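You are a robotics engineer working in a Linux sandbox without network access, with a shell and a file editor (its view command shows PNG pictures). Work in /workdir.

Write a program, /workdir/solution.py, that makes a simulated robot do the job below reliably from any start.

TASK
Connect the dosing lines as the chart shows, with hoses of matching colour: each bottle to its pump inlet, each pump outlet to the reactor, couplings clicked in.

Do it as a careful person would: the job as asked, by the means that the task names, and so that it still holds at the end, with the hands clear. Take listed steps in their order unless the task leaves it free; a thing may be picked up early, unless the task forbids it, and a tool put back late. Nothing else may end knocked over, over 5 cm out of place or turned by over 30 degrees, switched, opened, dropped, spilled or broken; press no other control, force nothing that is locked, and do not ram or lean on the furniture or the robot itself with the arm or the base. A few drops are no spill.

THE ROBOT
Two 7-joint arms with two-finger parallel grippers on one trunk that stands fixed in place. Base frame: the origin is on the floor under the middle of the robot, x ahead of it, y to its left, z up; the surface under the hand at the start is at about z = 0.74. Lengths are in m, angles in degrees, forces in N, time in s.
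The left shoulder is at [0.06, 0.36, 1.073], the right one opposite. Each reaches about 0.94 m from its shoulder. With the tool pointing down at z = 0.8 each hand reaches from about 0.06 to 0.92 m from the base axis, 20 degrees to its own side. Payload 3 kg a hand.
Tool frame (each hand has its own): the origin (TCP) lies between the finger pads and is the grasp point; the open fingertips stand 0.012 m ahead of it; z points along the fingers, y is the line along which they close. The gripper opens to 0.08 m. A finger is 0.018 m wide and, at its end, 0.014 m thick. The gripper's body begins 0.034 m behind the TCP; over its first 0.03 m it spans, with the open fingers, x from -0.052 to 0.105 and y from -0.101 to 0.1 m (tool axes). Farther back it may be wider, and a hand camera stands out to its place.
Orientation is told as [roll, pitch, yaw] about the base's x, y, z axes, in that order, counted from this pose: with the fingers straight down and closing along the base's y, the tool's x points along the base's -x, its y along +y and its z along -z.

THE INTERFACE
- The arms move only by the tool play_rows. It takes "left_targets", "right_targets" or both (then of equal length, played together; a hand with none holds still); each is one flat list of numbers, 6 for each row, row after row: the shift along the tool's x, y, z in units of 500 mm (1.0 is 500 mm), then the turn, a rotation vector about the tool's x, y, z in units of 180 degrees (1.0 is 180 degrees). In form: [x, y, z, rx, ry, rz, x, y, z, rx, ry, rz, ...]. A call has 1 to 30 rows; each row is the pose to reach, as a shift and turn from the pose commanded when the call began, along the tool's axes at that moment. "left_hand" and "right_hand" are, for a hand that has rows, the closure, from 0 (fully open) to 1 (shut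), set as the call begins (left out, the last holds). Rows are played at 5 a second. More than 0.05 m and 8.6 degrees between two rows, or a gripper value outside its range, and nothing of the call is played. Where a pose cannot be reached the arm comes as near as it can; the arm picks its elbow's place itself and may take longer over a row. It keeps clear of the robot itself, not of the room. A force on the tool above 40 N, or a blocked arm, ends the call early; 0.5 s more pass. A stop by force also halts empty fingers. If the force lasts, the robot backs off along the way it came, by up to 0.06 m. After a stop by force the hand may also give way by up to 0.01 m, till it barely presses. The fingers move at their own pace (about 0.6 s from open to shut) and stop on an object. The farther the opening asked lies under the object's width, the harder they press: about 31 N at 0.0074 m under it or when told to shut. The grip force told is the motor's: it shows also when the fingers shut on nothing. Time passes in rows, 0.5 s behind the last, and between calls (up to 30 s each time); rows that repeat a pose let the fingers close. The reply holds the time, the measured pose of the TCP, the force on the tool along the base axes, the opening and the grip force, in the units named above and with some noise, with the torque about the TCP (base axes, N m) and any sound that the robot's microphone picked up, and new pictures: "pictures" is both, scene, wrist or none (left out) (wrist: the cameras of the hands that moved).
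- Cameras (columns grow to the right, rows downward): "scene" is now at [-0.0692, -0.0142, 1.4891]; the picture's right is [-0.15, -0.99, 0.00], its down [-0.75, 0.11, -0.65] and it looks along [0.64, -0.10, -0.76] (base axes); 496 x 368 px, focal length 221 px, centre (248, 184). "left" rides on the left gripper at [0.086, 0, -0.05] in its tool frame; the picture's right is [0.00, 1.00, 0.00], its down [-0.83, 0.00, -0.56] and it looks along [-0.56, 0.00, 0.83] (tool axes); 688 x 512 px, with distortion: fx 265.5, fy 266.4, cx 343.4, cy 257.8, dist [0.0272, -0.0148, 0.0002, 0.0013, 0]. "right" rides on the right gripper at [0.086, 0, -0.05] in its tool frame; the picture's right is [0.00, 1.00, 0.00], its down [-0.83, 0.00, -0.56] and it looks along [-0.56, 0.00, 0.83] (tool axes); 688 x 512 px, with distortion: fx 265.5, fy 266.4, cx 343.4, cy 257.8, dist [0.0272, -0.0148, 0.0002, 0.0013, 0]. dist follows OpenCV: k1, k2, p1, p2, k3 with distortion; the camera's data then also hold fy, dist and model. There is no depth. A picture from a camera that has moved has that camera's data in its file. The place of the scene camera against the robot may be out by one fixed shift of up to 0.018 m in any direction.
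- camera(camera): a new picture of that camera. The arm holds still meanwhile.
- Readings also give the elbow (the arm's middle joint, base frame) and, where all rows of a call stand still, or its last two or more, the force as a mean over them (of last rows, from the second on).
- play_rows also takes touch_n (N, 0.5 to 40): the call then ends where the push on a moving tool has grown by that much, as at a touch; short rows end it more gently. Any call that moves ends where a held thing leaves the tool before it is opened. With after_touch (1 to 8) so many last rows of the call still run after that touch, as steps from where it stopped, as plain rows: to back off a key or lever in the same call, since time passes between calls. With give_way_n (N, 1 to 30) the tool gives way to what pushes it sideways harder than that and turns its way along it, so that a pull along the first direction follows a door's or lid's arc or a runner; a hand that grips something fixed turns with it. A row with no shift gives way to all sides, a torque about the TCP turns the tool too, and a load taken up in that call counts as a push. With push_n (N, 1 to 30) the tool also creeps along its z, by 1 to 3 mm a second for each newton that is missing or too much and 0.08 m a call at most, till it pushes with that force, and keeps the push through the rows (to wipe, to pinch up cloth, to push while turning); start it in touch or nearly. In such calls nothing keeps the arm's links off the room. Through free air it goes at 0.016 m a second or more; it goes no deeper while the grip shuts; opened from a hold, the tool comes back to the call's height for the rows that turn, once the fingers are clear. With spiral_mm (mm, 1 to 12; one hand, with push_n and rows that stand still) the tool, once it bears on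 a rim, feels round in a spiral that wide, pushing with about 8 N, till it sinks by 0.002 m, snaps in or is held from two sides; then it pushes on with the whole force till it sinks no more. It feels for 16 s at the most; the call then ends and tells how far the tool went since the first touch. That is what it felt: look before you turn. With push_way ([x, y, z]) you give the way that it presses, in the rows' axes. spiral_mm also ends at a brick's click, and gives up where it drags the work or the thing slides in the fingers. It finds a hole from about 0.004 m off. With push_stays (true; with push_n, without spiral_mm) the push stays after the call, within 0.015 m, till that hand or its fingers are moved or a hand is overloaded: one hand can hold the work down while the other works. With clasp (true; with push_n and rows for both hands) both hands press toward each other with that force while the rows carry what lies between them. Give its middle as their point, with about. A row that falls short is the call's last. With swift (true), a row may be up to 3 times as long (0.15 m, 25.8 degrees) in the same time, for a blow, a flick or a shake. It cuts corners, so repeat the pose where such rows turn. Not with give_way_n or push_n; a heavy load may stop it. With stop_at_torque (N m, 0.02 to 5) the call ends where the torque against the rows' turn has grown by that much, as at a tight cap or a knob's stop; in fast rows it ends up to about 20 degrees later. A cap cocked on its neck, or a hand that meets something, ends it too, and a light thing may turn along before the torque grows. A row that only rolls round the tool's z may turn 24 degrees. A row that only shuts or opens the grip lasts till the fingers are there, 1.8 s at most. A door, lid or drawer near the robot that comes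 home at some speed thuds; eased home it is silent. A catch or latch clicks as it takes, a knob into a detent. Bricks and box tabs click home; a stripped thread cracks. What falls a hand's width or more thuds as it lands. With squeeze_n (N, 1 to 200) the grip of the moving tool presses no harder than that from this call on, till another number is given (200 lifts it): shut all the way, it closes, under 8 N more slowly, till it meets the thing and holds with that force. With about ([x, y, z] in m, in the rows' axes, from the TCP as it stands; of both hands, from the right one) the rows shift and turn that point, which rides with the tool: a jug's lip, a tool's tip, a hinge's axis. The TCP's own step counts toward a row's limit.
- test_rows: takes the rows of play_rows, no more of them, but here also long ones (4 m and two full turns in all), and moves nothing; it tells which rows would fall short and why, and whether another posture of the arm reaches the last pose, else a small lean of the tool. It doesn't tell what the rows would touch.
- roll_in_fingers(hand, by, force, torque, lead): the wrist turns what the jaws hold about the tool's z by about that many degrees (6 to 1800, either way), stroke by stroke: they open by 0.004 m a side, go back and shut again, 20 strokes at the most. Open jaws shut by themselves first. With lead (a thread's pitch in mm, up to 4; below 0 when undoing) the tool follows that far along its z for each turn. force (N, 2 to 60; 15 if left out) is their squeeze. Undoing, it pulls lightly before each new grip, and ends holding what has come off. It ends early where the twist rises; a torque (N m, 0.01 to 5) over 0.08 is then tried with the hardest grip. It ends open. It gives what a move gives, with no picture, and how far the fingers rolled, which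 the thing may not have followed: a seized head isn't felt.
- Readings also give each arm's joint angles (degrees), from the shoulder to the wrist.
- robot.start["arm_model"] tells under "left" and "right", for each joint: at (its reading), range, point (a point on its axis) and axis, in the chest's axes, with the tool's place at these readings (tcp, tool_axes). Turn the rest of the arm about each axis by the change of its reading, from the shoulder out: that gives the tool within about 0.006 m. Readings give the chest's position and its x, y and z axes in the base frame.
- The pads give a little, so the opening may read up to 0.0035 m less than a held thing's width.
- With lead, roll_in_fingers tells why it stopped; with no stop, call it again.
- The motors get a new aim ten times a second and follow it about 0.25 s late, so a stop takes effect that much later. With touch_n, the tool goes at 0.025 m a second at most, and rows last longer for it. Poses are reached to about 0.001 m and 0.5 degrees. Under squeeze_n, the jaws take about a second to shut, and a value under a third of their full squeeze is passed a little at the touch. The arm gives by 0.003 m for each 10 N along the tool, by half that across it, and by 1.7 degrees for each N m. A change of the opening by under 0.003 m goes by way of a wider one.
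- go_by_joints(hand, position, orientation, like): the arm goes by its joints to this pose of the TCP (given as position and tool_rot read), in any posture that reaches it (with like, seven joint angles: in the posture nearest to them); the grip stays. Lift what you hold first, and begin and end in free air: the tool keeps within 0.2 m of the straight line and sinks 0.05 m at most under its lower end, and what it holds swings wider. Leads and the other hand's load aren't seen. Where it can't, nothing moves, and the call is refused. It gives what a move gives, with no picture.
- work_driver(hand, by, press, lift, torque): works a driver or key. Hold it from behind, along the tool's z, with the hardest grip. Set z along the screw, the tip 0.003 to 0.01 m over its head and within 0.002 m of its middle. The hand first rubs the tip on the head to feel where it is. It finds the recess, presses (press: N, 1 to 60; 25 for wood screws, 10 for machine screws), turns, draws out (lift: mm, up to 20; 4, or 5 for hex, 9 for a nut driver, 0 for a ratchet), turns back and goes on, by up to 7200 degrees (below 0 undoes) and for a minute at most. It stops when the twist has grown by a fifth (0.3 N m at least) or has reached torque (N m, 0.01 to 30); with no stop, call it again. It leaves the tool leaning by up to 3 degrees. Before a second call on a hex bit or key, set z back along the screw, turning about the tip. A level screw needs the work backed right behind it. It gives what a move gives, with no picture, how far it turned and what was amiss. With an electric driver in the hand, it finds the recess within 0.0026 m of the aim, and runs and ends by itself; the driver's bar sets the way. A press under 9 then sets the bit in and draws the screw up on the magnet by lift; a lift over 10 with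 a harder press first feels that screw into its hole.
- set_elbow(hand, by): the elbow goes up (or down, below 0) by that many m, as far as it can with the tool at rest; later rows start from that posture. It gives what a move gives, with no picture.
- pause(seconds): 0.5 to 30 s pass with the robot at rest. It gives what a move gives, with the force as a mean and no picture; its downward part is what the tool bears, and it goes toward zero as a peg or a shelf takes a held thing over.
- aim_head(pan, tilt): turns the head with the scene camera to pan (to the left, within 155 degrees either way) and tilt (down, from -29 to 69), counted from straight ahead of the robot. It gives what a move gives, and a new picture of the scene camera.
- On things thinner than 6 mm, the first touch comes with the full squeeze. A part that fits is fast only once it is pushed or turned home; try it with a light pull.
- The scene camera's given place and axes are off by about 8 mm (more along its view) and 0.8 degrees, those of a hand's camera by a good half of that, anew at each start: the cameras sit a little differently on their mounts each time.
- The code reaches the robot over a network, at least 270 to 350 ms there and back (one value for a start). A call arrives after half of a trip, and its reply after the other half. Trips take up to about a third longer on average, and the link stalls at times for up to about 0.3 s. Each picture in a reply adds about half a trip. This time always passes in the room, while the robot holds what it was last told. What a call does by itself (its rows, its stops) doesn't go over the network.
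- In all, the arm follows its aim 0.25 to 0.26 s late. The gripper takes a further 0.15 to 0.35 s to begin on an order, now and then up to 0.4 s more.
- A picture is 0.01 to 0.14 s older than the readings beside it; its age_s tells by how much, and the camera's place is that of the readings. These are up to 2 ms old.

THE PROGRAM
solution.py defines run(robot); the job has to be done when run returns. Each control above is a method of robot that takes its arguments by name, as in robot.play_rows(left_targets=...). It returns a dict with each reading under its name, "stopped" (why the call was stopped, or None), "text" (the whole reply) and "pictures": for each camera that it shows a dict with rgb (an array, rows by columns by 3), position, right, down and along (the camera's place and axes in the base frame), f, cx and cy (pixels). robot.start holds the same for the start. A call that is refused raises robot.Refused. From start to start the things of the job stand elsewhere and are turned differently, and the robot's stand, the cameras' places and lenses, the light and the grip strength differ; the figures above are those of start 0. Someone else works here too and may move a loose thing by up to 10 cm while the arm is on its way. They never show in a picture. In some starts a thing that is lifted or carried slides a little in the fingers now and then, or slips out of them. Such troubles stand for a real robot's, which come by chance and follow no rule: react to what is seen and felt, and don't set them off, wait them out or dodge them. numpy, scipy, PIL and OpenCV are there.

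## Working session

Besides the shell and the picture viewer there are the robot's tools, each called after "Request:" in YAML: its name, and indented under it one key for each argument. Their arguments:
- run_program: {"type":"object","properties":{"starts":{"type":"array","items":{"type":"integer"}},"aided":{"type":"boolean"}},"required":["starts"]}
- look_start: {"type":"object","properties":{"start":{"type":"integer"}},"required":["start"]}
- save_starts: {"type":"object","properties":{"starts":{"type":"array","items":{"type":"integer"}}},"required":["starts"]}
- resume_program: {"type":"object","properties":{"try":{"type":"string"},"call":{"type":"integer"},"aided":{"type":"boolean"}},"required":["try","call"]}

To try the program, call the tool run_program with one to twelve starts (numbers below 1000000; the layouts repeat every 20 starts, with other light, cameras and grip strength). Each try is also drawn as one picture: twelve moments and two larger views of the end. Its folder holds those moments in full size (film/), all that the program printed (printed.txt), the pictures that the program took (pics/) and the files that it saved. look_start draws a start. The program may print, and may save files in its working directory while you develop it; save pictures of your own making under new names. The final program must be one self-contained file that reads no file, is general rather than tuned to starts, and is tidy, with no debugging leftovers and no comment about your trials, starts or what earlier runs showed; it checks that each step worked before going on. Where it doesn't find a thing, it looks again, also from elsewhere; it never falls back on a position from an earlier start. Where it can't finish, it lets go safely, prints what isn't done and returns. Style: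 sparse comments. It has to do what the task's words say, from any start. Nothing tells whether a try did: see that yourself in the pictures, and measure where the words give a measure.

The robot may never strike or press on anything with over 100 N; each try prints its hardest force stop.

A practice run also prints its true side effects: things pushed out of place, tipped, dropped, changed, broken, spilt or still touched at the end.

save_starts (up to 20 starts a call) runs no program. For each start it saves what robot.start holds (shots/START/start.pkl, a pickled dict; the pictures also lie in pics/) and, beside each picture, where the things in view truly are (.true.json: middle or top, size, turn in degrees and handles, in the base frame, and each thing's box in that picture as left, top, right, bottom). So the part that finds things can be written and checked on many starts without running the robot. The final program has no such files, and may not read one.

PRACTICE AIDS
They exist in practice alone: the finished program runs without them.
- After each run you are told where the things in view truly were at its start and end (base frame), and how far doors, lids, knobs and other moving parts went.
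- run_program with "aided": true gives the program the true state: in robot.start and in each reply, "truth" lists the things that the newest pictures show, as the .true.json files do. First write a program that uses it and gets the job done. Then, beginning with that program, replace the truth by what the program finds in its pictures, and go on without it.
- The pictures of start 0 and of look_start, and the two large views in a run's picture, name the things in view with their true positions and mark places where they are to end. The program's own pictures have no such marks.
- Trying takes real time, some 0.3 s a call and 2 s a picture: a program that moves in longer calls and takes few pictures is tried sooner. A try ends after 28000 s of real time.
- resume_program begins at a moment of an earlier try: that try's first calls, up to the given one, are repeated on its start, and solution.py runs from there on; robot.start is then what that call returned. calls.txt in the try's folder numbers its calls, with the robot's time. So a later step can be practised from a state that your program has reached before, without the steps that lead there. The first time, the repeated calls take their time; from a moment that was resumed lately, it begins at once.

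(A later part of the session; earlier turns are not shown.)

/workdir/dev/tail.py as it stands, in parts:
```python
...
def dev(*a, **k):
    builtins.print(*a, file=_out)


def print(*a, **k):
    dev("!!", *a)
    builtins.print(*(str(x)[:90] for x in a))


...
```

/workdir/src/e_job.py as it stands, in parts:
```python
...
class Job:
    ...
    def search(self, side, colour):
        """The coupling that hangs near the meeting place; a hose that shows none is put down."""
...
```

Request:
run_program:
  starts: [1,14,23,24,27,31,33,35,36,37,38,39]
  aided: true

```text
start 1: the program ran to its end; ended at 712 s after 355 calls; force stops 0; side effects: none; picture: runs/021_start1/film.png
truly, at the start (base frame, m): red hose middle [0.288, 0.284, 0.75]; red coupling middle [0.286, 0.464, 0.754], turned 135.0 degrees; red coupling middle [0.29, 0.104, 0.754], turned 133.0 degrees; yellow hose middle [0.335, 0.285, 0.75]; yellow coupling middle [0.333, 0.465, 0.754], turned 135.0 degrees; yellow coupling middle [0.337, 0.105, 0.754], turned 133.0 degrees; blue hose middle [0.382, 0.285, 0.75]; blue coupling middle [0.38, 0.465, 0.754], turned 135.0 degrees; blue coupling middle [0.384, 0.105, 0.754], turned 133.0 degrees; yellow hose middle [0.309, -0.218, 0.75]; yellow coupling middle [0.307, -0.038, 0.754], turned 135.0 degrees; yellow coupling middle [0.31, -0.398, 0.754], turned 133.0 degrees; blue hose middle [0.356, -0.217, 0.75]; blue coupling middle [0.357, -0.397, 0.754], turned 133.0 degrees; red hose middle [0.403, -0.217, 0.75]; red coupling middle [0.401, -0.037, 0.754], turned 135.0 degrees
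truly, at the end (base frame, m): red hose middle [0.52, 0.108, 0.954]; red coupling middle [0.539, 0.179, 0.86], turned -90.0 degrees; red coupling middle [0.489, 0.059, 0.859], turned -146.0 degrees; yellow hose middle [0.592, 0.102, 0.948]; yellow coupling middle [0.601, 0.18, 0.86], turned -93.0 degrees; yellow coupling middle [0.543, 0.059, 0.859], turned -147.0 degrees; blue hose middle [0.574, 0.132, 0.925]; blue coupling middle [0.477, 0.179, 0.86], turned -100.0 degrees; blue coupling middle [0.598, 0.06, 0.859], turned -151.0 degrees; yellow hose middle [0.537, -0.058, 0.956]; yellow coupling middle [0.541, -0.108, 0.859], turned -51.0 degrees; blue hose middle [0.55, -0.077, 0.949]; blue coupling middle [0.598, -0.03, 0.859], turned -43.0 degrees; blue coupling middle [0.513, -0.158, 0.859], turned -90.0 degrees; red hose middle [0.536, -0.103, 0.952]; red coupling middle [0.49, -0.031, 0.859], turned -49.0 degrees

start 14: the program ran to its end; ended at 743 s after 356 calls; force stops 0; side effects: none; picture: runs/021_start14/film.png
truly, at the start (base frame, m): red hose middle [0.291, 0.1, 0.75]; red coupling middle [0.283, 0.28, 0.754], turned 137.0 degrees; red coupling middle [0.299, -0.08, 0.754], turned 135.0 degrees; yellow hose middle [0.338, 0.102, 0.75]; yellow coupling middle [0.33, 0.282, 0.754], turned 137.0 degrees; yellow coupling middle [0.346, -0.078, 0.754], turned 135.0 degrees; blue hose middle [0.385, 0.104, 0.75]; blue coupling middle [0.377, 0.284, 0.754], turned 137.0 degrees; blue coupling middle [0.393, -0.075, 0.754], turned 135.0 degrees; yellow hose middle [0.297, -0.38, 0.75]; yellow coupling middle [0.293, -0.2, 0.754], turned 136.0 degrees; yellow coupling middle [0.3, -0.56, 0.754], turned 133.0 degrees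; blue hose middle [0.344, -0.379, 0.75]; blue coupling middle [0.34, -0.199, 0.754], turned 136.0 degrees; blue coupling middle [0.347, -0.559, 0.754], turned 133.0 degrees; red hose middle [0.391, -0.378, 0.75]
truly, at the end (base frame, m): red hose middle [0.527, -0.266, 0.952]; red coupling middle [0.56, -0.323, 0.859], turned -85.0 degrees; yellow hose middle [0.589, -0.042, 0.949]; yellow coupling middle [0.595, 0.015, 0.86], turned -104.0 degrees; blue hose middle [0.568, -0.033, 0.926]; blue coupling middle [0.471, 0.015, 0.86], turned -97.0 degrees; blue coupling middle [0.591, -0.106, 0.859], turned -145.0 degrees; yellow hose middle [0.527, -0.221, 0.956]; yellow coupling middle [0.536, -0.195, 0.86], turned -30.0 degrees; yellow coupling middle [0.533, -0.273, 0.859], turned -50.0 degrees; blue hose middle [0.54, -0.24, 0.949]; blue coupling middle [0.591, -0.195, 0.859], turned -37.0 degrees; blue coupling middle [0.503, -0.322, 0.859], turned -94.0 degrees; red hose middle [0.527, -0.064, 0.947]; red coupling middle [0.533, 0.015, 0.86], turned -88.0 degrees; red coupling middle [0.483, -0.106, 0.859], turned -124.0 degrees
no click

start 23: the program ran to its end; ended at 754 s after 361 calls; force stops 0; side effects: none; picture: runs/021_start23/film.png
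truly, at the start (base frame, m): red hose middle [0.305, 0.247, 0.75]; red coupling middle [0.308, 0.427, 0.754], turned 134.0 degrees; red coupling middle [0.302, 0.066, 0.754], turned 131.0 degrees; yellow hose middle [0.352, 0.246, 0.75]; yellow coupling middle [0.355, 0.426, 0.754], turned 134.0 degrees; yellow coupling middle [0.349, 0.066, 0.754], turned 131.0 degrees; blue hose middle [0.399, 0.245, 0.75]; blue coupling middle [0.402, 0.425, 0.754], turned 134.0 degrees; blue coupling middle [0.396, 0.065, 0.754], turned 131.0 degrees; yellow hose middle [0.294, -0.229, 0.75]; yellow coupling middle [0.284, -0.049, 0.754], turned 138.0 degrees; yellow coupling middle [0.304, -0.409, 0.754], turned 135.0 degrees; blue hose middle [0.341, -0.226, 0.75]; blue coupling middle [0.331, -0.046, 0.754], turned 138.0 degrees; blue coupling middle [0.35, -0.406, 0.754], turned 135.0 degrees; red hose middle [0.388, -0.224, 0.75]
truly, at the end (base frame, m): red hose middle [0.518, 0.102, 0.954]; red coupling middle [0.537, 0.173, 0.86], turned -91.0 degrees; red coupling middle [0.489, 0.052, 0.859], turned -144.0 degrees; yellow hose middle [0.593, 0.095, 0.946]; yellow coupling middle [0.543, 0.053, 0.859], turned 27.0 degrees; yellow coupling middle [0.599, 0.174, 0.86], turned 90.0 degrees; blue hose middle [0.548, -0.081, 0.948]; blue coupling middle [0.598, -0.036, 0.859], turned -38.0 degrees; blue coupling middle [0.514, -0.164, 0.859], turned -87.0 degrees; yellow hose middle [0.537, -0.062, 0.955]; yellow coupling middle [0.544, -0.037, 0.859], turned -55.0 degrees; yellow coupling middle [0.542, -0.114, 0.859], turned -49.0 degrees; blue hose middle [0.574, 0.127, 0.922]; blue coupling middle [0.474, 0.172, 0.861], turned -99.0 degrees; blue coupling middle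 [0.597, 0.054, 0.859], turned -148.0 degrees; red hose middle [0.537, -0.106, 0.952]
no click

start 24: the program ran to its end; ended at 770 s after 352 calls; force stops 0; side effects: none; picture: runs/021_start24/film.png
truly, at the start (base frame, m): red hose middle [0.293, 0.248, 0.75]; red coupling middle [0.297, 0.428, 0.754], turned 133.0 degrees; red coupling middle [0.289, 0.068, 0.754], turned 131.0 degrees; yellow hose middle [0.34, 0.247, 0.75]; yellow coupling middle [0.344, 0.427, 0.754], turned 133.0 degrees; yellow coupling middle [0.336, 0.067, 0.754], turned 131.0 degrees; blue hose middle [0.387, 0.246, 0.75]; blue coupling middle [0.391, 0.426, 0.754], turned 133.0 degrees; blue coupling middle [0.383, 0.066, 0.754], turned 131.0 degrees; yellow hose middle [0.303, -0.205, 0.75]; yellow coupling middle [0.303, -0.025, 0.754], turned 135.0 degrees; yellow coupling middle [0.303, -0.385, 0.754], turned 132.0 degrees; blue hose middle [0.35, -0.205, 0.75]; blue coupling middle [0.35, -0.025, 0.754], turned 135.0 degrees; blue coupling middle [0.35, -0.385, 0.754], turned 132.0 degrees; red hose middle [0.397, -0.205, 0.75]
truly, at the end (base frame, m): red hose middle [0.536, -0.123, 0.952]; red coupling middle [0.485, -0.059, 0.859], turned -40.0 degrees; red coupling middle [0.562, -0.187, 0.859], turned -78.0 degrees; yellow hose middle [0.57, -0.1, 0.946]; yellow coupling middle [0.534, -0.137, 0.859], turned 138.0 degrees; yellow coupling middle [0.539, -0.06, 0.859], turned 154.0 degrees; blue hose middle [0.576, 0.104, 0.917]; blue coupling middle [0.476, 0.151, 0.86], turned -101.0 degrees; blue coupling middle [0.594, 0.03, 0.859], turned -159.0 degrees; yellow hose middle [0.594, 0.092, 0.949]; yellow coupling middle [0.6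, 0.15, 0.861], turned -89.0 degrees; blue hose middle [0.546, -0.114, 0.951]; blue coupling middle [0.593, -0.06, 0.859], turned -39.0 degrees; blue coupling middle [0.505, -0.186, 0.859], turned -88.0 degrees; red hose middle [0.536, 0.069, 0.945]; red coupling middle [0.538, 0.151, 0.86], turned -94.0 degrees

start 27: the program ran to its end; ended at 766 s after 360 calls; force stops 0; side effects: none; picture: runs/021_start27/film.png
truly, at the start (base frame, m): red hose middle [0.297, 0.059, 0.75]; red coupling middle [0.302, 0.239, 0.754], turned 133.0 degrees; red coupling middle [0.292, -0.121, 0.754], turned 131.0 degrees; yellow hose middle [0.344, 0.058, 0.75]; yellow coupling middle [0.349, 0.238, 0.754], turned 133.0 degrees; yellow coupling middle [0.339, -0.122, 0.754], turned 131.0 degrees; blue hose middle [0.391, 0.057, 0.75]; blue coupling middle [0.396, 0.237, 0.754], turned 133.0 degrees; blue coupling middle [0.386, -0.123, 0.754], turned 131.0 degrees; yellow hose middle [0.289, -0.398, 0.75]; yellow coupling middle [0.282, -0.218, 0.754], turned 137.0 degrees; yellow coupling middle [0.296, -0.578, 0.754], turned 135.0 degrees; blue hose middle [0.336, -0.396, 0.75]; blue coupling middle [0.329, -0.217, 0.754], turned 137.0 degrees; blue coupling middle [0.343, -0.576, 0.754], turned 135.0 degrees; red hose middle [0.383, -0.395, 0.75]
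truly, at the end (base frame, m): red hose middle [0.548, -0.308, 0.945]; red coupling middle [0.482, -0.248, 0.859], turned -18.0 degrees; red coupling middle [0.562, -0.375, 0.859], turned -83.0 degrees; yellow hose middle [0.586, -0.095, 0.95]; yellow coupling middle [0.592, -0.037, 0.86], turned -103.0 degrees; blue hose middle [0.568, -0.084, 0.922]; blue coupling middle [0.469, -0.038, 0.86], turned -102.0 degrees; blue coupling middle [0.59, -0.158, 0.859], turned -151.0 degrees; yellow hose middle [0.567, -0.29, 0.948]; yellow coupling middle [0.533, -0.326, 0.859], turned -42.0 degrees; blue hose middle [0.599, -0.327, 0.892]; blue coupling middle [0.59, -0.248, 0.859], turned -21.0 degrees; blue coupling middle [0.504, -0.375, 0.86], turned -81.0 degrees; red hose middle [0.512, -0.108, 0.954]; red coupling middle [0.531, -0.039, 0.86], turned -87.0 degrees; red coupling middle [0.482, -0.158, 0.859], turned -136.0 degrees
the hose no longer lies where it was seen

start 31: the program ran to its end; ended at 747 s after 352 calls; force stops 0; side effects: none; picture: runs/021_start31/film.png
truly, at the start (base frame, m): red hose middle [0.296, 0.28, 0.75]; red coupling middle [0.293, 0.46, 0.754], turned 136.0 degrees; red coupling middle [0.299, 0.1, 0.754], turned 133.0 degrees; yellow hose middle [0.343, 0.281, 0.75]; yellow coupling middle [0.34, 0.461, 0.754], turned 136.0 degrees; yellow coupling middle [0.346, 0.101, 0.754], turned 133.0 degrees; blue hose middle [0.39, 0.282, 0.75]; blue coupling middle [0.387, 0.462, 0.754], turned 136.0 degrees; blue coupling middle [0.393, 0.102, 0.754], turned 133.0 degrees; yellow hose middle [0.278, -0.184, 0.75]; yellow coupling middle [0.278, -0.364, 0.754], turned 132.0 degrees; blue hose middle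 [0.325, -0.184, 0.75]; blue coupling middle [0.326, -0.004, 0.754], turned 135.0 degrees; red hose middle [0.372, -0.184, 0.75]; red coupling middle [0.373, -0.004, 0.754], turned 135.0 degrees; blue-capped bottle middle [0.484, 0.183, 0.8], turned -91.0 degrees
truly, at the end (base frame, m): red hose middle [0.531, 0.108, 0.952]; red coupling middle [0.546, 0.181, 0.86], turned -87.0 degrees; red coupling middle [0.493, 0.063, 0.859], turned -143.0 degrees; yellow hose middle [0.591, 0.102, 0.95]; yellow coupling middle [0.547, 0.062, 0.859], turned 20.0 degrees; yellow coupling middle [0.608, 0.18, 0.86], turned 86.0 degrees; blue hose middle [0.545, -0.073, 0.947]; blue coupling middle [0.599, -0.029, 0.859], turned -42.0 degrees; blue coupling middle [0.51, -0.155, 0.859], turned -91.0 degrees; yellow hose middle [0.533, -0.052, 0.955]; yellow coupling middle [0.545, -0.028, 0.86], turned -50.0 degrees; yellow coupling middle [0.539, -0.106, 0.859], turned -52.0 degrees; blue hose middle [0.583, 0.134, 0.917]; blue coupling middle [0.483, 0.183, 0.861], turned -99.0 degrees; blue coupling middle [0.601, 0.06, 0.859], turned -160.0 degrees; red hose middle [0.532, -0.099, 0.952]
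the right hand fell short

start 33: the program ran to its end; ended at 823 s after 372 calls; force stops 0; side effects: none; picture: runs/021_start33/film.png
truly, at the start (base frame, m): red hose middle [0.294, 0.204, 0.75]; red coupling middle [0.289, 0.024, 0.754], turned 131.0 degrees; yellow hose middle [0.341, 0.203, 0.75]; yellow coupling middle [0.345, 0.383, 0.754], turned 133.0 degrees; yellow coupling middle [0.336, 0.023, 0.754], turned 131.0 degrees; blue hose middle [0.388, 0.201, 0.75]; blue coupling middle [0.392, 0.381, 0.754], turned 133.0 degrees; blue coupling middle [0.383, 0.021, 0.754], turned 131.0 degrees; yellow hose middle [0.291, -0.275, 0.75]; yellow coupling middle [0.287, -0.095, 0.754], turned 136.0 degrees; yellow coupling middle [0.294, -0.455, 0.754], turned 133.0 degrees; blue hose middle [0.338, -0.275, 0.75]; blue coupling middle [0.334, -0.095, 0.754], turned 136.0 degrees; red hose middle [0.385, -0.274, 0.75]; red coupling middle [0.381, -0.094, 0.754], turned 136.0 degrees; red coupling middle [0.388, -0.454, 0.754], turned 133.0 degrees
truly, at the end (base frame, m): red hose middle [0.541, -0.134, 0.95]; red coupling middle [0.485, -0.075, 0.859], turned -19.0 degrees; red coupling middle [0.563, -0.201, 0.859], turned -76.0 degrees; yellow hose middle [0.573, -0.114, 0.944]; yellow coupling middle [0.535, -0.152, 0.859], turned -54.0 degrees; blue hose middle [0.571, 0.09, 0.922]; blue coupling middle [0.473, 0.135, 0.86], turned -87.0 degrees; blue coupling middle [0.593, 0.015, 0.859], turned -147.0 degrees; yellow hose middle [0.592, 0.076, 0.95]; yellow coupling middle [0.597, 0.135, 0.861], turned -87.0 degrees; yellow coupling middle [0.539, 0.015, 0.859], turned -140.0 degrees; blue hose middle [0.549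, -0.129, 0.949]; blue coupling middle [0.593, -0.075, 0.859], turned -38.0 degrees; blue coupling middle [0.506, -0.201, 0.859], turned -91.0 degrees; red hose middle [0.522, 0.063, 0.953]; red coupling middle [0.535, 0.135, 0.86], turned -90.0 degrees
no click
go_by_joints was refused: it found no way there; nothing moved
the left hand fell short
no click
no click

start 35: the program ran to its end; ended at 719 s after 347 calls; force stops 0; side effects: none; picture: runs/021_start35/film.png
truly, at the start (base frame, m): red hose middle [0.343, 0.202, 0.75]; red coupling middle [0.347, 0.382, 0.754], turned 133.0 degrees; red coupling middle [0.339, 0.022, 0.754], turned 131.0 degrees; yellow hose middle [0.39, 0.201, 0.75]; yellow coupling middle [0.394, 0.381, 0.754], turned 133.0 degrees; yellow coupling middle [0.386, 0.021, 0.754], turned 131.0 degrees; blue hose middle [0.437, 0.2, 0.75]; blue coupling middle [0.441, 0.38, 0.754], turned 133.0 degrees; blue coupling middle [0.433, 0.02, 0.754], turned 131.0 degrees; yellow hose middle [0.353, -0.255, 0.75]; yellow coupling middle [0.353, -0.075, 0.754], turned 135.0 degrees; yellow coupling middle [0.353, -0.435, 0.754], turned 132.0 degrees; blue hose middle [0.4, -0.255, 0.75]; blue coupling middle [0.4, -0.075, 0.754], turned 135.0 degrees; blue coupling middle [0.4, -0.435, 0.754], turned 132.0 degrees; red hose middle [0.447, -0.255, 0.75]
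truly, at the end (base frame, m): red hose middle [0.582, -0.138, 0.952]; red coupling middle [0.535, -0.075, 0.859], turned -19.0 degrees; red coupling middle [0.613, -0.202, 0.859], turned -73.0 degrees; yellow hose middle [0.631, 0.077, 0.953]; yellow coupling middle [0.647, 0.136, 0.86], turned -107.0 degrees; yellow coupling middle [0.589, 0.015, 0.859], turned -141.0 degrees; blue hose middle [0.593, -0.121, 0.948]; blue coupling middle [0.643, -0.075, 0.859], turned -37.0 degrees; blue coupling middle [0.556, -0.202, 0.859], turned -85.0 degrees; yellow hose middle [0.585, -0.097, 0.955]; yellow coupling middle [0.589, -0.075, 0.859], turned -19.0 degrees; yellow coupling middle [0.584, -0.152, 0.859], turned -53.0 degrees; blue hose middle [0.592, 0.069, 0.948]; blue coupling middle [0.523, 0.135, 0.86], turned -93.0 degrees; blue coupling middle [0.643, 0.015, 0.859], turned -146.0 degrees; red hose middle [0.569, 0.062, 0.953]

start 36: the program ran to its end; ended at 710 s after 353 calls; force stops 0; side effects: none; picture: runs/021_start36/film.png
truly, at the start (base frame, m): red hose middle [0.341, 0.165, 0.75]; red coupling middle [0.349, 0.345, 0.754], turned 132.0 degrees; red coupling middle [0.332, -0.014, 0.754], turned 130.0 degrees; yellow hose middle [0.387, 0.163, 0.75]; yellow coupling middle [0.396, 0.343, 0.754], turned 132.0 degrees; yellow coupling middle [0.379, -0.017, 0.754], turned 130.0 degrees; blue hose middle [0.434, 0.161, 0.75]; blue coupling middle [0.442, 0.341, 0.754], turned 132.0 degrees; blue coupling middle [0.426, -0.019, 0.754], turned 130.0 degrees; yellow hose middle [0.348, -0.29, 0.75]; yellow coupling middle [0.349, -0.109, 0.754], turned 135.0 degrees; yellow coupling middle [0.348, -0.47, 0.754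], turned 132.0 degrees; blue hose middle [0.395, -0.29, 0.75]; blue coupling middle [0.396, -0.11, 0.754], turned 135.0 degrees; blue coupling middle [0.395, -0.47, 0.754], turned 132.0 degrees; red hose middle [0.442, -0.29, 0.75]
truly, at the end (base frame, m): red hose middle [0.587, -0.204, 0.952]; red coupling middle [0.536, -0.144, 0.859], turned -25.0 degrees; red coupling middle [0.617, -0.269, 0.859], turned -88.0 degrees; yellow hose middle [0.635, 0.008, 0.952]; yellow coupling middle [0.645, 0.068, 0.86], turned -101.0 degrees; yellow coupling middle [0.588, -0.053, 0.859], turned -135.0 degrees; blue hose middle [0.597, -0.19, 0.949]; blue coupling middle [0.644, -0.142, 0.859], turned -33.0 degrees; blue coupling middle [0.559, -0.27, 0.859], turned -88.0 degrees; yellow hose middle [0.587, -0.166, 0.956]; yellow coupling middle [0.59, -0.143, 0.86], turned -22.0 degrees; yellow coupling middle [0.587, -0.221, 0.859], turned -50.0 degrees; blue hose middle [0.59, 0.002, 0.948]; blue coupling middle [0.52, 0.066, 0.86], turned -94.0 degrees; blue coupling middle [0.642, -0.052, 0.859], turned -136.0 degrees; red hose middle [0.567, -0.007, 0.953]

start 37: the program ran to its end; ended at 741 s after 360 calls; force stops 0; side effects: none; picture: runs/021_start37/film.png
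truly, at the start (base frame, m): red hose middle [0.396, 0.186, 0.75]; red coupling middle [0.398, 0.366, 0.754], turned 134.0 degrees; red coupling middle [0.394, 0.006, 0.754], turned 132.0 degrees; yellow hose middle [0.443, 0.185, 0.75]; yellow coupling middle [0.445, 0.365, 0.754], turned 134.0 degrees; yellow coupling middle [0.441, 0.005, 0.754], turned 132.0 degrees; blue hose middle [0.49, 0.185, 0.75]; blue coupling middle [0.492, 0.365, 0.754], turned 134.0 degrees; blue coupling middle [0.488, 0.005, 0.754], turned 132.0 degrees; yellow hose middle [0.387, -0.289, 0.75]; yellow coupling middle [0.39, -0.109, 0.754], turned 134.0 degrees; yellow coupling middle [0.383, -0.469, 0.754], turned 131.0 degrees; blue hose middle [0.434, -0.29, 0.75]; blue coupling middle [0.437, -0.11, 0.754], turned 134.0 degrees; blue coupling middle [0.43, -0.47, 0.754], turned 131.0 degrees; red hose middle [0.481, -0.291, 0.75]
truly, at the end (base frame, m): red hose middle [0.626, -0.178, 0.951]; red coupling middle [0.585, -0.125, 0.859], turned -42.0 degrees; red coupling middle [0.664, -0.252, 0.859], turned -93.0 degrees; yellow hose middle [0.632, -0.148, 0.955]; yellow coupling middle [0.639, -0.125, 0.859], turned -17.0 degrees; yellow coupling middle [0.636, -0.202, 0.859], turned -48.0 degrees; blue hose middle [0.643, -0.17, 0.949]; blue coupling middle [0.693, -0.124, 0.859], turned -33.0 degrees; blue coupling middle [0.607, -0.252, 0.859], turned -87.0 degrees; yellow hose middle [0.682, 0.006, 0.949]; yellow coupling middle [0.697, 0.085, 0.86], turned -86.0 degrees; yellow coupling middle [0.639, -0.035, 0.859], turned -126.0 degrees; blue hose middle [0.632, 0.011, 0.948]; blue coupling middle [0.573, 0.086, 0.86], turned -88.0 degrees; blue coupling middle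 [0.693, -0.035, 0.859], turned -132.0 degrees; red hose middle [0.626, 0.004, 0.949]
the hose no longer lies where it was seen

start 38: the program ran to its end; ended at 730 s after 349 calls; force stops 0; side effects: none; picture: runs/021_start38/film.png
truly, at the start (base frame, m): red hose middle [0.345, 0.26, 0.75]; red coupling middle [0.339, 0.439, 0.754], turned 137.0 degrees; red coupling middle [0.35, 0.08, 0.754], turned 134.0 degrees; yellow hose middle [0.392, 0.261, 0.75]; yellow coupling middle [0.386, 0.441, 0.754], turned 137.0 degrees; yellow coupling middle [0.397, 0.081, 0.754], turned 134.0 degrees; blue hose middle [0.439, 0.263, 0.75]; blue coupling middle [0.433, 0.442, 0.754], turned 137.0 degrees; blue coupling middle [0.444, 0.083, 0.754], turned 134.0 degrees; yellow hose middle [0.353, -0.205, 0.75]; yellow coupling middle [0.353, -0.025, 0.754], turned 135.0 degrees; yellow coupling middle [0.353, -0.385, 0.754], turned 132.0 degrees; blue hose middle [0.4, -0.205, 0.75]; blue coupling middle [0.4, -0.025, 0.754], turned 135.0 degrees; blue coupling middle [0.4, -0.385, 0.754], turned 132.0 degrees; red hose middle [0.447, -0.205, 0.75]
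truly, at the end (base frame, m): red hose middle [0.574, 0.108, 0.951]; red coupling middle [0.585, 0.185, 0.86], turned -89.0 degrees; red coupling middle [0.535, 0.065, 0.86], turned -149.0 degrees; yellow hose middle [0.582, -0.051, 0.956]; yellow coupling middle [0.589, -0.025, 0.859], turned -53.0 degrees; yellow coupling middle [0.584, -0.102, 0.859], turned -53.0 degrees; blue hose middle [0.593, -0.072, 0.949]; blue coupling middle [0.643, -0.025, 0.859], turned -43.0 degrees; blue coupling middle [0.556, -0.152, 0.859], turned -90.0 degrees; yellow hose middle [0.636, 0.122, 0.952]; yellow coupling middle [0.647, 0.185, 0.86], turned -102.0 degrees; yellow coupling middle [0.589, 0.065, 0.859], turned -160.0 degrees; blue hose middle [0.585, 0.116, 0.948]; blue coupling middle [0.523, 0.186, 0.86], turned -93.0 degrees; blue coupling middle [0.643, 0.065, 0.859], turned -139.0 degrees; red hose middle [0.58, -0.092, 0.953]

start 39: the program ran to its end; ended at 757 s after 360 calls; force stops 0; side effects: none; picture: runs/021_start39/film.png
truly, at the start (base frame, m): red hose middle [0.284, 0.26, 0.75]; red coupling middle [0.281, 0.44, 0.754], turned 136.0 degrees; red coupling middle [0.287, 0.08, 0.754], turned 133.0 degrees; yellow hose middle [0.331, 0.261, 0.75]; yellow coupling middle [0.328, 0.441, 0.754], turned 136.0 degrees; yellow coupling middle [0.334, 0.08, 0.754], turned 133.0 degrees; blue hose middle [0.378, 0.261, 0.75]; blue coupling middle [0.375, 0.441, 0.754], turned 136.0 degrees; blue coupling middle [0.381, 0.081, 0.754], turned 133.0 degrees; yellow hose middle [0.288, -0.221, 0.75]; yellow coupling middle [0.29, -0.041, 0.754], turned 134.0 degrees; yellow coupling middle [0.287, -0.401, 0.754], turned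 132.0 degrees; blue hose middle [0.335, -0.222, 0.75]; blue coupling middle [0.337, -0.042, 0.754], turned 134.0 degrees; blue coupling middle [0.334, -0.402, 0.754], turned 132.0 degrees; red hose middle [0.382, -0.222, 0.75]
truly, at the end (base frame, m): red hose middle [0.514, 0.119, 0.955]; red coupling middle [0.535, 0.185, 0.86], turned -86.0 degrees; red coupling middle [0.485, 0.066, 0.859], turned -101.0 degrees; yellow hose middle [0.59, 0.108, 0.947]; yellow coupling middle [0.597, 0.185, 0.861], turned -86.0 degrees; blue hose middle [0.569, 0.139, 0.928]; blue coupling middle [0.473, 0.185, 0.86], turned -83.0 degrees; blue coupling middle [0.593, 0.065, 0.859], turned -151.0 degrees; yellow hose middle [0.538, -0.053, 0.957]; yellow coupling middle [0.539, -0.025, 0.86], turned -35.0 degrees; yellow coupling middle [0.535, -0.102, 0.859], turned -55.0 degrees; blue hose middle [0.55, -0.072, 0.949]; blue coupling middle [0.593, -0.025, 0.859], turned -40.0 degrees; blue coupling middle [0.506, -0.152, 0.859], turned -92.0 degrees; red hose middle [0.535, -0.092, 0.95]; red coupling middle [0.563, -0.151, 0.859], turned -77.0 degrees
no click
```

```bash
cd /workdir; cp solution.py dev/sol021.py; for d in runs/021_start{14,23,31,33,39}; do echo "== $d"; grep -B5 -A4 '^!!' $d/dev.txt | cut -c1-210; done
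```

```text
== runs/021_start14
  #334 691.9 work/plug l [ 0.46  -0.179  0.922] q[  85   37  -24   98  132  -13 -101] F[ 0  0 -1] g0.0148   
    held #335 left s 0.0247 out 0.0079 slant 44.4 err [ 0.4  0.4 -1.1] true tilt 1 q [0.66] seen 0.0073 44.4
  #336 694.5 plug/push_in l [ 0.476 -0.19   0.896] q[ 82  42 -22  94 131 -12 -99] F[0 1 0] g0.0148   
  #337 698.7 push_in/press l [ 0.475 -0.192  0.879] q[ 82  45 -22  92 129 -14 -98] F[1 0 0] g0.0147  SANK [[-0.0006, -0.0011, -0.0075]]
  #338 701.1 push_in l [ 0.476 -0.191  0.898] q[ 80  43 -19  93 127 -15 -99] F[0 0 1] g0.0147   
!! no click
  #339 702.5 work/plug l [ 0.46  -0.18   0.922] q[ 83  37 -21  99 128 -14 -98] F[0 1 0] g0.0147   
    held #340 left s 0.0247 out 0.0079 slant 44.4 err [ 0.4 -0.  -1.1] true tilt 2 q [0.68] seen 0.0079 43.5
  #341 705.2 plug/push_in l [ 0.476 -0.191  0.897] q[ 82  42 -21  94 127 -12 -95] F[0 1 0] g0.0147   
  #342 709.7 push_in/press l [ 0.475 -0.192  0.877] q[ 83  46 -22  93 124 -14 -94] F[ 2 -2  1] g0.0147 snap SANK [[-0.0007, -0.0018, -0.0087]]
== runs/021_start23
  #125 250.3 work/plug l [0.47  0.202 0.929] q[  56   -6  -43  151   62   38 -125] F[ 1 -1  0] g0.0150   
    held #126 left s 0.0276 out 0.0104 slant 39.8 err [ 0.3 -2.2  1.3] true tilt 2 q [0.67] seen 0.0100 40.2
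  #127 253.2 plug/push_in l [0.471 0.182 0.902] q[  58    1  -42  149   72   39 -131] F[ 0 -1  0] g0.0150   
  #128 271.0 push_in/press l [0.475 0.186 0.894] q[  55    4  -41  148   74   43 -133] F[-2  0 11] g0.0149   [[0.0038, 0.0033, -0.0019]]
  #129 273.1 push_in l [0.473 0.184 0.899] q[  55    2  -41  148   72   42 -132] F[2 0 0] g0.0149   
!! no click
  #130 274.5 work/plug l [0.473 0.202 0.928] q[  54   -5  -41  150   63   39 -126] F[-1  1  0] g0.0149   
    held #131 left s 0.0266 out 0.0104 slant 39.8 err [ 1.6 -0.1  1.3] true tilt 5 q [0.53] seen 0.0107 39.1
  #132 277.2 plug/push_in l [0.472 0.182 0.902] q[  56    1  -40  149   73   39 -132] F[-1  1  1] g0.0149   
  #133 285.9 push_in/press l [0.476 0.184 0.882] q[  54    6  -39  147   79   43 -138] F[ 0 -1  2] g0.0148 snap SANK [[0.0033, 0.0018, -0.0123]]
== runs/021_start31
  #228 477.8 plug/push_in r [0.54  0.06  0.897] q[ 84  42 -36 101 143 -13 -98] F[0 0 0] g0.0152   
  #229 487.2 push_in/press r [0.536 0.059 0.877] q[ 88  46 -39 103 142 -10 -93] F[ 1 -1  1] g0.0146 snap SANK [[-0.0042, -0.001, -0.0128]]
  #230 489.3 plug/leave r [0.536 0.059 0.877] q[ 88  46 -40 103 142 -10 -93] F[-1  0  1] g0.0319   
  #231 491.2 plug/leave r [0.491 0.047 0.926] q[ 98  36 -45 112 140 -13 -92] F[0 0 0] g0.0319   
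  #232 493.9 plug/leave r [0.465 0.008 1.058] q[  95    0  -47  122  151  -13 -104] F[ 1 -1  0] g0.0319   
!! the right hand fell short
  #233 495.8 work/plug l [0.603 0.209 0.922] q[  47   21  -44  125   74   61 -131] F[ 0  0 -1] g0.0151   
    held #234 left s 0.0246 out 0.0071 slant 43.7 err [-0.3  0.  -1.8] true tilt 0 q [0.83] seen 0.0065 43.7
  #235 498.6 plug/push_in l [0.609 0.186 0.898] q[  49   26  -42  123   78   60 -132] F[0 0 0] g0.0151   
  #236 503.4 push_in/press l [0.608 0.187 0.877] q[  46   28  -40  123   80   61 -134] F[0 0 0] g0.0151 snap SANK [[-0.0015, 0.0016, -0.0126]]
== runs/021_start33
  #178 359.1 work/plug l [0.595 0.163 0.924] q[  54   20  -45  126   77   58 -128] F[0 0 2] g0.0155   
    held #179 left s 0.0260 out 0.0081 slant 43.8 err [ 0.5  1.9 -1.8] true tilt 3 q [0.74] seen 0.0093 43.7
  #180 361.9 plug/push_in l [0.598 0.142 0.898] q[  55   25  -43  124   82   57 -130] F[0 0 0] g0.0155   
  #181 379.7 push_in/press l [0.592 0.146 0.888] q[  52   25  -40  125   84   58 -134] F[2 1 7] g0.0151   [[-0.006, 0.0038, -0.0028]]
  #182 381.9 push_in l [0.59  0.145 0.895] q[  52   24  -41  126   82   57 -132] F[0 0 0] g0.0151   
!! no click
  #183 383.4 work/plug l [0.595 0.163 0.924] q[  52   20  -43  126   76   57 -128] F[0 1 0] g0.0151   
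    held #184 left s 0.0237 out 0.0081 slant 43.8 err [-0.7  3.7 -1.9] true tilt 6 q [0.7] seen 0.0110 43.6
  #185 386.1 plug/push_in l [0.597 0.144 0.897] q[  51   24  -40  124   81   56 -130] F[0 0 0] g0.0150   
  #186 401.9 push_in/press l [0.597 0.148 0.878] q[  46   27  -36  123   84   60 -135] F[0 1 1] g0.0151  SANK [[0.0, 0.0044, -0.0107]]
--
  #244 536.4 push_in/press r [ 0.539 -0.159  0.876] q[  48   30  -41  119   60   77 -153] F[-1  1  0] g0.0148 snap SANK [[-0.0018, -0.0003, -0.0082]]
  #245 538.4 plug/leave r [ 0.539 -0.159  0.876] q[  48   30  -41  119   60   77 -153] F[ 0 -1  0] g0.0320   
  #246 540.3 plug/leave r [ 0.569 -0.2    0.927] q[  44   28  -43  113   53   85 -149] F[ 0  1 -1] g0.0320   
  #247 542.7 plug/leave r [ 0.588 -0.276  1.146] q[  40    0  -49  115   53   86 -149] F[ 1  0 -1] g0.0320   
LINE red line on the left of the pump {'right': 140, 'left': 95} wall 03:32:51
!! go_by_joints was refused: it found no way there; nothing moved
  #248 545.2 home/go l [0.433 0.051 1.132] q[ 114  -29  -66  119  164  -33 -142] F[0 1 0] g0.0318   
!! the left hand fell short
  #249 548.1 home/go~ r [ 0.381 -0.33   1.13 ] q[ 16 -42  -2 148 -16  78 -72] F[0 0 1] g0.0320   
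    pick #251 [([0.389, -0.471], 29), ([0.394, -0.46], 77), ([0.38, -0.085], 77)] ('right', array([ 0.3867, -0.3777,  0.757 ]), 0.06, 0, -3, array([ 19., -38.,  -4., 147.,  -3.,  71., -75.]))
  #252 554.3 grip_tube/go~ l [0.45 0.35 1.15] q[ 18 -32 -13 137  -7  74 -82] F[ 0 -1  0] g0.0318   
  #253 555.6 grip_tube/go~ r [ 0.4   -0.274  1.117] q[ 19 -38  -4 147  -3  71 -75] F[ 0  0 -1] g0.0320   
--
  #289 621.1 work/plug r [ 0.464 -0.004  0.924] q[ 105   20  -57  132  141    9 -123] F[0 0 0] g0.0155   
    held #290 right s 0.0262 out 0.0082 slant 43.9 err [ -63.  -173.   -87.7] true tilt 0 q [0.68] seen 0.0104 43.0
  #291 623.8 plug/push_in r [0.48  0.011 0.898] q[ 101   27  -53  129  141   12 -119] F[0 0 1] g0.0155   
  #292 641.9 push_in/press r [0.48  0.005 0.887] q[ 102   30  -54  129  144   14 -119] F[-1  0  8] g0.0155   [[0.0003, -0.0061, -0.0032]]
  #293 644.1 push_in r [0.48  0.005 0.895] q[ 102   28  -54  129  142   13 -118] F[1 0 0] g0.0155   
!! no click
  #294 645.6 work/plug r [ 0.462 -0.003  0.923] q[ 107   21  -58  132  141    9 -121] F[0 0 0] g0.0155   
    held #295 right s 0.0229 out 0.0082 slant 43.9 err [ -64.4 -171.9  -85.2] true tilt 0 q [0.65] seen 0.0104 43.5
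  #296 648.2 plug/push_in r [0.481 0.01  0.896] q[ 101   28  -53  129  140   13 -117] F[-1  0  0] g0.0155   
  #297 666.3 push_in/press r [0.479 0.006 0.885] q[ 103   31  -55  130  143   15 -117] F[ 2 -3  6] g0.0147   [[-0.0023, -0.0049, -0.0026]]
  #298 668.5 push_in r [0.477 0.006 0.893] q[ 104   29  -55  130  141   14 -117] F[-1  0  0] g0.0147   
!! no click
  #299 670.0 work/plug r [ 0.464 -0.002  0.92 ] q[ 108   23  -59  133  140   10 -119] F[ 0 -1  0] g0.0147   
    held #300 right s 0.0206 out 0.0117 slant 43.7 err [ -60.2 -168.8  -85.6] true tilt 0 q [0.69] seen 0.0117 43.7
  #301 672.7 plug/push_in r [0.476 0.007 0.892] q[ 104   29  -55  130  140   14 -116] F[0 0 0] g0.0147   
  #302 677.0 push_in/press r [0.476 0.007 0.872] q[ 104   33  -55  130  144   18 -117] F[ 1  1 -1] g0.0147 snap SANK [[-0.0003, 0.0002, -0.0113]]
== runs/021_start39
  #125 244.3 work/plug l [0.471 0.213 0.926] q[  59   -6  -50  151   66   42 -131] F[1 0 0] g0.0154   
    held #126 left s 0.0267 out 0.0084 slant 43.9 err [-0.1  3.7 -2.1] true tilt 4 q [0.74] seen 0.0111 43.2
  #127 247.0 plug/push_in l [0.471 0.194 0.898] q[  61    2  -49  149   76   45 -137] F[ 0 -1  0] g0.0154   
  #128 264.8 push_in/press l [0.468 0.197 0.888] q[  58    5  -47  149   80   47 -142] F[1 1 8] g0.0151   [[-0.0029, 0.003, -0.0042]]
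  #129 267.0 push_in l [0.467 0.196 0.896] q[  58    2  -47  150   77   46 -140] F[ 0 -1  0] g0.0151   
!! no click
  #130 268.4 work/plug l [0.471 0.214 0.925] q[  56   -5  -47  151   67   43 -132] F[0 0 0] g0.0151   
    held #131 left s 0.0240 out 0.0110 slant 41.6 err [-0.1  1.2 -2.3] true tilt 7 q [0.62] seen 0.0110 41.6
  #132 271.1 plug/push_in l [0.471 0.196 0.896] q[  58    2  -45  149   74   42 -135] F[0 0 0] g0.0151   
  #133 275.6 push_in/press l [0.472 0.198 0.876] q[  57    7  -44  148   80   45 -140] F[ 0 -1  1] g0.0151 snap SANK [[0.0006, 0.0011, -0.0123]]
```

```bash
cd /workdir; python3 - <<'EOF'
import re,glob,numpy as np
rows=[]
for d in sorted(glob.glob('/workdir/runs/021_start*')):
    seq={}
    for l in open(d+'/dev.txt'):
        if l.startswith('LINE'):
            name=l.split()[1][0]+l.split()[5][0]
        m=re.match(r'\s+held #(\d+) (\w+) s (\S+) out (\S+) slant (\S+) err \[(.*)\] true tilt (\d+) q .* seen (\S+) (\S+)',l)
        if m:
            err=np.array(m[6].split(),float)
            seq.setdefault((name,m[2][0]),[]).append('%4.1f/%4.1f(%4.1f %2.0f) t%s'%(1000*float(m[3]),1000*float(m[4]),1000*float(m[8]),float(m[9]),m[7] if abs(err).max()<20 else '?'))
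    for k,v in seq.items():
        ts=[int(x.split('t')[1]) for x in v if x[-1]!='?']
        ss=[float(x.split('/')[0]) for x in v]
        if (ts and max(ts)>=3) or max(ss)-min(ss)>1: print(d[-7:],k,' | '.join(v))
        rows.append(ss[0])
print(np.mean(rows),np.std(rows),np.max(rows))
EOF
grep -h "press" runs/021_start*/dev.txt | sed 's/.*\[\[//; s/\]\]//' | awk -F, '{d=sqrt($1*$1+$2*$2)*1000; h[int(d)]++} END{for(k=0;k<9;k++) print k, h[k]}'
```

```text
_start1 ('br', 'l') 27.3/10.2(10.2 42) t3 | 26.8/10.2( 9.6 41) t1 | 26.9/10.2(11.1 40) t1
_start1 ('yl', 'r') 26.3/ 8.4(10.2 43) t2 | 26.3/ 8.4(10.2 44) t3 | 26.2/ 8.4(10.0 44) t3
_start1 ('rl', 'r') 26.8/ 8.9( 9.9 44) t3 | 26.5/ 8.9( 9.9 44) t3 | 26.8/ 8.9( 9.5 44) t3
start14 ('yl', 'l') 26.9/12.8(12.8 44) t5 | 27.0/12.8(12.6 43) t4 | 26.4/12.8(13.0 44) t4
start14 ('yr', 'l') 25.2/ 7.7( 9.6 42) t3 | 25.0/ 7.7( 9.8 42) t3 | 25.3/ 7.7(10.0 43) t2
start14 ('rr', 'r') 27.2/11.1(11.1 44) t3 | 27.1/11.1(11.6 43) t3 | 26.9/11.1(10.8 44) t3
start23 ('br', 'l') 27.3/10.3(10.3 40) t3 | 27.6/10.3(10.8 40) t1 | 27.3/10.3( 9.5 40) t1
start23 ('bl', 'l') 28.0/10.4(10.4 40) t3 | 27.5/10.4(10.8 40) t2 | 27.6/10.4(10.0 40) t2 | 26.6/10.4(10.7 39) t5
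start23 ('yr', 'l') 27.5/ 8.5( 9.7 43) t3 | 27.2/ 8.5( 9.0 44) t3 | 27.4/ 8.5( 8.3 44) t3
start23 ('yl', 'r') 27.5/11.5(11.5 42) t3 | 27.5/11.5(11.8 41) t1 | 27.8/11.5(10.7 42) t2
start23 ('rl', 'r') 25.4/ 8.2( 8.9 44) t3 | 24.9/ 8.2( 9.2 43) t3 | 25.4/ 8.2( 8.8 43) t3
start24 ('br', 'l') 23.9/ 7.8( 8.5 44) t1 | 23.4/14.9(14.9 46) t1 | 23.7/ 9.1( 9.1 44) t3
start24 ('yl', 'l') 26.4/ 7.9( 9.4 43) t3 | 26.5/ 7.9( 9.0 44) t3 | 26.6/ 7.9( 8.8 44) t2
start24 ('yr', 'r') 25.2/ 9.8( 9.5 43) t3 | 25.5/ 9.8( 8.9 44) t2 | 25.1/ 9.8( 8.5 45) t2
start27 ('bl', 'l') 25.4/ 8.8( 9.2 44) t2 | 25.2/ 8.8(11.7 43) t3 | 25.1/ 8.8( 8.9 44) t2
start27 ('br', 'r') 26.9/ 7.8(10.7 43) t3 | 27.3/11.3(11.3 44) t3 | 26.6/11.3(11.2 42) t3
start27 ('rr', 'r') 27.1/ 7.8(10.5 43) t3 | 27.1/ 7.8(10.4 44) t3 | 27.2/ 7.8(10.4 44) t3
start31 ('bl', 'l') 25.7/ 8.0( 8.5 44) t2 | 25.8/ 8.0(10.0 44) t3 | 25.8/ 8.0( 9.0 44) t2
start31 ('yr', 'l') 26.8/ 8.2( 9.5 44) t3 | 26.8/ 8.2( 9.1 44) t3 | 27.0/ 8.2( 9.9 43) t3
start31 ('rl', 'r') 25.0/ 7.9( 8.3 44) t2 | 24.9/ 7.9( 8.4 44) t3 | 25.1/ 7.9( 9.1 44) t2
start33 ('br', 'l') 27.0/ 8.7( 9.3 44) t2 | 27.1/ 8.7( 8.9 44) t2 | 26.9/ 8.7( 9.5 44) t3
start33 ('yl', 'l') 25.8/ 8.1(10.0 43) t3 | 26.1/ 8.1( 9.6 43) t3 | 26.0/ 8.1( 9.3 44) t3 | 23.7/ 8.1(11.0 44) t6
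start33 ('rl', 'r') 26.0/ 8.2( 9.4 44) t? | 26.2/ 8.2( 9.8 44) t? | 26.2/ 8.2(10.4 43) t? | 22.9/ 8.2(10.4 44) t? | 20.6/11.7(11.7 44) t?
start33 ('rr', 'r') 28.0/ 8.5( 9.7 44) t3 | 27.6/ 8.5(10.2 43) t2 | 27.8/ 8.5( 8.9 44) t3
start35 ('br', 'l') 26.8/ 7.4( 9.8 43) t3 | 26.8/ 9.5( 9.5 42) t3 | 27.0/ 9.5( 9.8 42) t1
start35 ('yr', 'l') 26.0/ 8.3( 9.6 44) t3 | 25.9/ 8.3(10.4 43) t3 | 25.7/ 8.3(10.0 43) t3
start36 ('yl', 'l') 26.8/ 7.8( 8.9 44) t3 | 26.7/ 7.8( 8.8 44) t3 | 27.0/ 7.8( 8.9 45) t3
start36 ('yr', 'l') 25.3/ 7.6( 9.2 44) t2 | 25.1/ 7.6( 9.2 44) t3 | 25.3/ 7.6( 9.2 44) t2
start37 ('br', 'l') 27.8/ 8.7(10.0 44) t3 | 27.7/ 8.7( 9.9 44) t3 | 28.1/ 8.7(10.9 44) t3
start37 ('yl', 'r') 26.0/ 7.9( 9.0 44) t2 | 26.4/ 7.9( 8.6 44) t3 | 26.2/ 7.9( 9.2 44) t2
start37 ('yr', 'l') 24.9/ 8.0( 9.5 43) t2 | 24.8/ 8.0( 9.7 43) t3 | 25.0/ 8.0( 9.6 44) t2
start38 ('bl', 'r') 26.0/12.2(12.2 43) t3 | 26.6/12.2(11.1 42) t2 | 25.8/12.2(12.7 43) t2
start38 ('rl', 'r') 25.5/10.4(10.4 43) t3 | 25.4/10.4(10.3 42) t2 | 25.8/10.4(11.0 42) t2
start39 ('bl', 'l') 27.0/ 8.4(10.9 43) t4 | 27.2/ 8.4(10.8 44) t4 | 26.7/ 8.4(11.1 43) t4 | 24.0/11.0(11.0 42) t7
start39 ('yr', 'l') 25.7/ 8.3( 9.3 45) t3 | 25.9/ 8.3( 9.7 45) t3 | 25.5/ 8.3( 9.4 45) t3
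start39 ('yl', 'l') 24.8/ 7.3( 7.2 43) t1 | 25.2/ 7.3( 5.5 44) t4 | 25.0/ 7.3( 7.6 42) t4
start39 ('yl', 'r') 24.2/ 8.1( 7.9 44) t1 | 23.7/ 8.1( 8.4 45) t1 | 25.3/ 8.1( 8.4 44) t1
start39 ('rl', 'l') 24.5/ 7.6( 8.1 44) t1 | 24.6/ 7.6( 8.4 45) t2 | 25.7/ 7.6( 7.4 43) t2
start39 ('rl', 'r') 27.7/ 8.0( 9.9 44) t3 | 27.4/ 8.0( 9.3 44) t3 | 27.7/ 8.0(10.4 44) t3
25.41041666666667 1.0676895323547946 29.9
0 92
1 24
2 9
3 14
4 8
5 3
6 1
7 1
8 
```

```bash
cd /workdir; sed -n '/#186 /,/#192 /p;/#233 /,/#241 /p' runs/021_start33/dev.txt | cut -c1-200; echo; python3 - <<'EOF'
import re,glob,numpy as np
for d in sorted(glob.glob('/workdir/runs/021_start*')):
    out=[]
    L=[l for l in open(d+'/dev.txt')]
    for i,l in enumerate(L):
        m=re.search(r'plug/leave (\w) \[(.*?)\] q\[(.*?)\]',l)
        if m and float(m[2].split()[2])>1.0:
            q=np.array(m[3].split(),int)
            if q[4]>140 or q[5]<-15 or float(m[2].split()[2])<1.11: out.append((m[1],q.tolist(),m[2].split()[2]))
    print(d[-7:],out)
EOF
grep -h "cannot\|refused\|short" runs/021_start*/dev.txt | cut -c1-200
```

```text
  #186 401.9 push_in/press l [0.597 0.148 0.878] q[  46   27  -36  123   84   60 -135] F[0 1 1] g0.0151  SANK [[0.0, 0.0044, -0.0107]]
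  #187 404.4 push_in l [0.597 0.148 0.897] q[  47   24  -37  124   82   60 -133] F[ 0  0 -2] g0.0151   
  #188 414.5 push_in/press l [0.599 0.147 0.876] q[  44   28  -34  122   82   62 -136] F[0 0 0] g0.0151 snap SANK [[0.0008, -0.0004, -0.0022]]
  #189 416.6 plug/leave l [0.599 0.147 0.876] q[  44   28  -34  122   82   62 -136] F[0 0 0] g0.0318   
  #190 418.4 plug/leave l [0.591 0.192 0.926] q[  46   17  -39  128   73   57 -129] F[0 1 0] g0.0318   
  #191 420.8 plug/leave l [0.583 0.276 1.143] q[  42  -16  -45  135   73   57 -130] F[0 0 0] g0.0318   
LINE yellow line on the right of the pump {'left': 165, 'right': 55} wall 03:28:15
  #192 424.3 home/go~ l [0.38  0.27  1.129] q[ 18 -38   4 145 -12  79 -66] F[ 0 -1  0] g0.0318   
  #233 503.6 work/carry l [ 0.498 -0.064  0.923] q[ 92  36 -38 110 130 -16 -82] F[1 0 0] g0.0149 r [ 0.565 -0.19   1.008] q[  51   20  -50  111   49   90 -142] F[1 1 0] g0.0152   
  #234 504.9 work/plug l [ 0.513 -0.068  0.922] q[ 87  37 -33 107 128 -17 -84] F[0 1 0] g0.0149   
    held #235 left s 0.0244 out 0.0075 slant 44.1 err [ 0.3  0.2 -0.8] true tilt 1 q [0.74] seen 0.0082 44.5
  #236 507.7 plug/push_in l [ 0.531 -0.073  0.895] q[ 85  42 -32 104 128 -14 -82] F[0 0 0] g0.0149   
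  #237 512.7 push_in/press l [ 0.531 -0.073  0.876] q[ 90  46 -38 104 129 -10 -78] F[ 0 -1  0] g0.0149 snap SANK [[0.0, 0.0002, -0.006]]
  #238 514.7 plug/leave l [ 0.531 -0.073  0.876] q[ 90  46 -38 104 129 -10 -78] F[1 0 0] g0.0318   
  #239 516.5 plug/leave l [ 0.485 -0.06   0.926] q[ 97  36 -41 113 127 -14 -78] F[0 1 0] g0.0318   
  #240 519.4 plug/leave l [0.446 0.001 1.134] q[ 102  -19  -53  123  158  -15 -110] F[-1  0  1] g0.0318   
  #241 521.3 work/plug r [ 0.55  -0.175  0.923] q[  51   27  -46  116   55   83 -149] F[0 1 0] g0.0151   

_start1 [('l', [80, -33, -40, 141, 144, 5, -123], '1.143'), ('l', [88, -53, -51, 150, 143, 9, -122], '1.15'), ('r', [121, -39, -64, 144, 121, -14, -63], '1.023')]
start14 [('r', [66, -60, -49, 155, 143, 10, -141], '1.158'), ('r', [54, -63, -36, 164, 142, 7, -157], '1.148')]
start23 [('l', [87, -16, -35, 135, 94, -17, -65], '1.144'), ('l', [84, -34, -44, 140, 142, 4, -122], '1.144'), ('r', [75, -50, 2, 160, 95, -27, -38], '1.235')]
start24 [('r', [84, -37, -46, 142, 143, 5, -122], '1.142'), ('r', [87, -56, -51, 151, 143, 9, -121], '1.158'), ('l', [94, -51, -52, 146, 141, 5, -108], '1.156')]
start27 [('r', [55, -61, -46, 158, 146, 8, -157], '1.15'), ('r', [42, -68, -32, 168, 146, 8, -163], '1.145')]
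start31 [('l', [81, -34, -42, 141, 143, 4, -124], '1.145'), ('r', [95, 0, -47, 122, 151, -13, -104], '1.058'), ('l', [88, -54, -52, 150, 144, 9, -125], '1.151'), ('r', [110, -45, -51, 143, 106, -16, -50], '1.125')]
start33 [('r', [84, -40, -48, 144, 144, 6, -123], '1.143'), ('l', [102, -19, -53, 123, 158, -15, -110], '1.134'), ('r', [81, -52, -51, 159, 140, 14, -117], '1.094'), ('l', [110, -38, -50, 136, 126, -16, -71], '1.139')]
start35 [('l', [93, -7, -41, 121, 128, -17, -86], '1.139'), ('r', [83, -41, -46, 145, 143, 6, -122], '1.144'), ('l', [107, -23, -55, 125, 148, -15, -99], '1.135')]
start36 [('l', [121, 1, -71, 130, 76, 5, -21], '1.083'), ('r', [71, -50, -45, 152, 144, 9, -134], '1.147'), ('l', [88, -2, -27, 118, 128, -21, -86], '1.139')]
start37 []
start38 [('l', [85, -40, -47, 143, 145, 5, -124], '1.142')]
start39 [('l', [86, -23, -46, 132, 146, -1, -117], '1.137'), ('l', [82, -37, -44, 143, 143, 6, -121], '1.143'), ('l', [162, 75, -102, 162, 128, 24, -92], '1.077'), ('r', [79, -37, -34, 145, 143, 4, -110], '1.159')]
!! the right hand fell short
!! go_by_joints was refused: it found no way there; nothing moved
!! the left hand fell short
```

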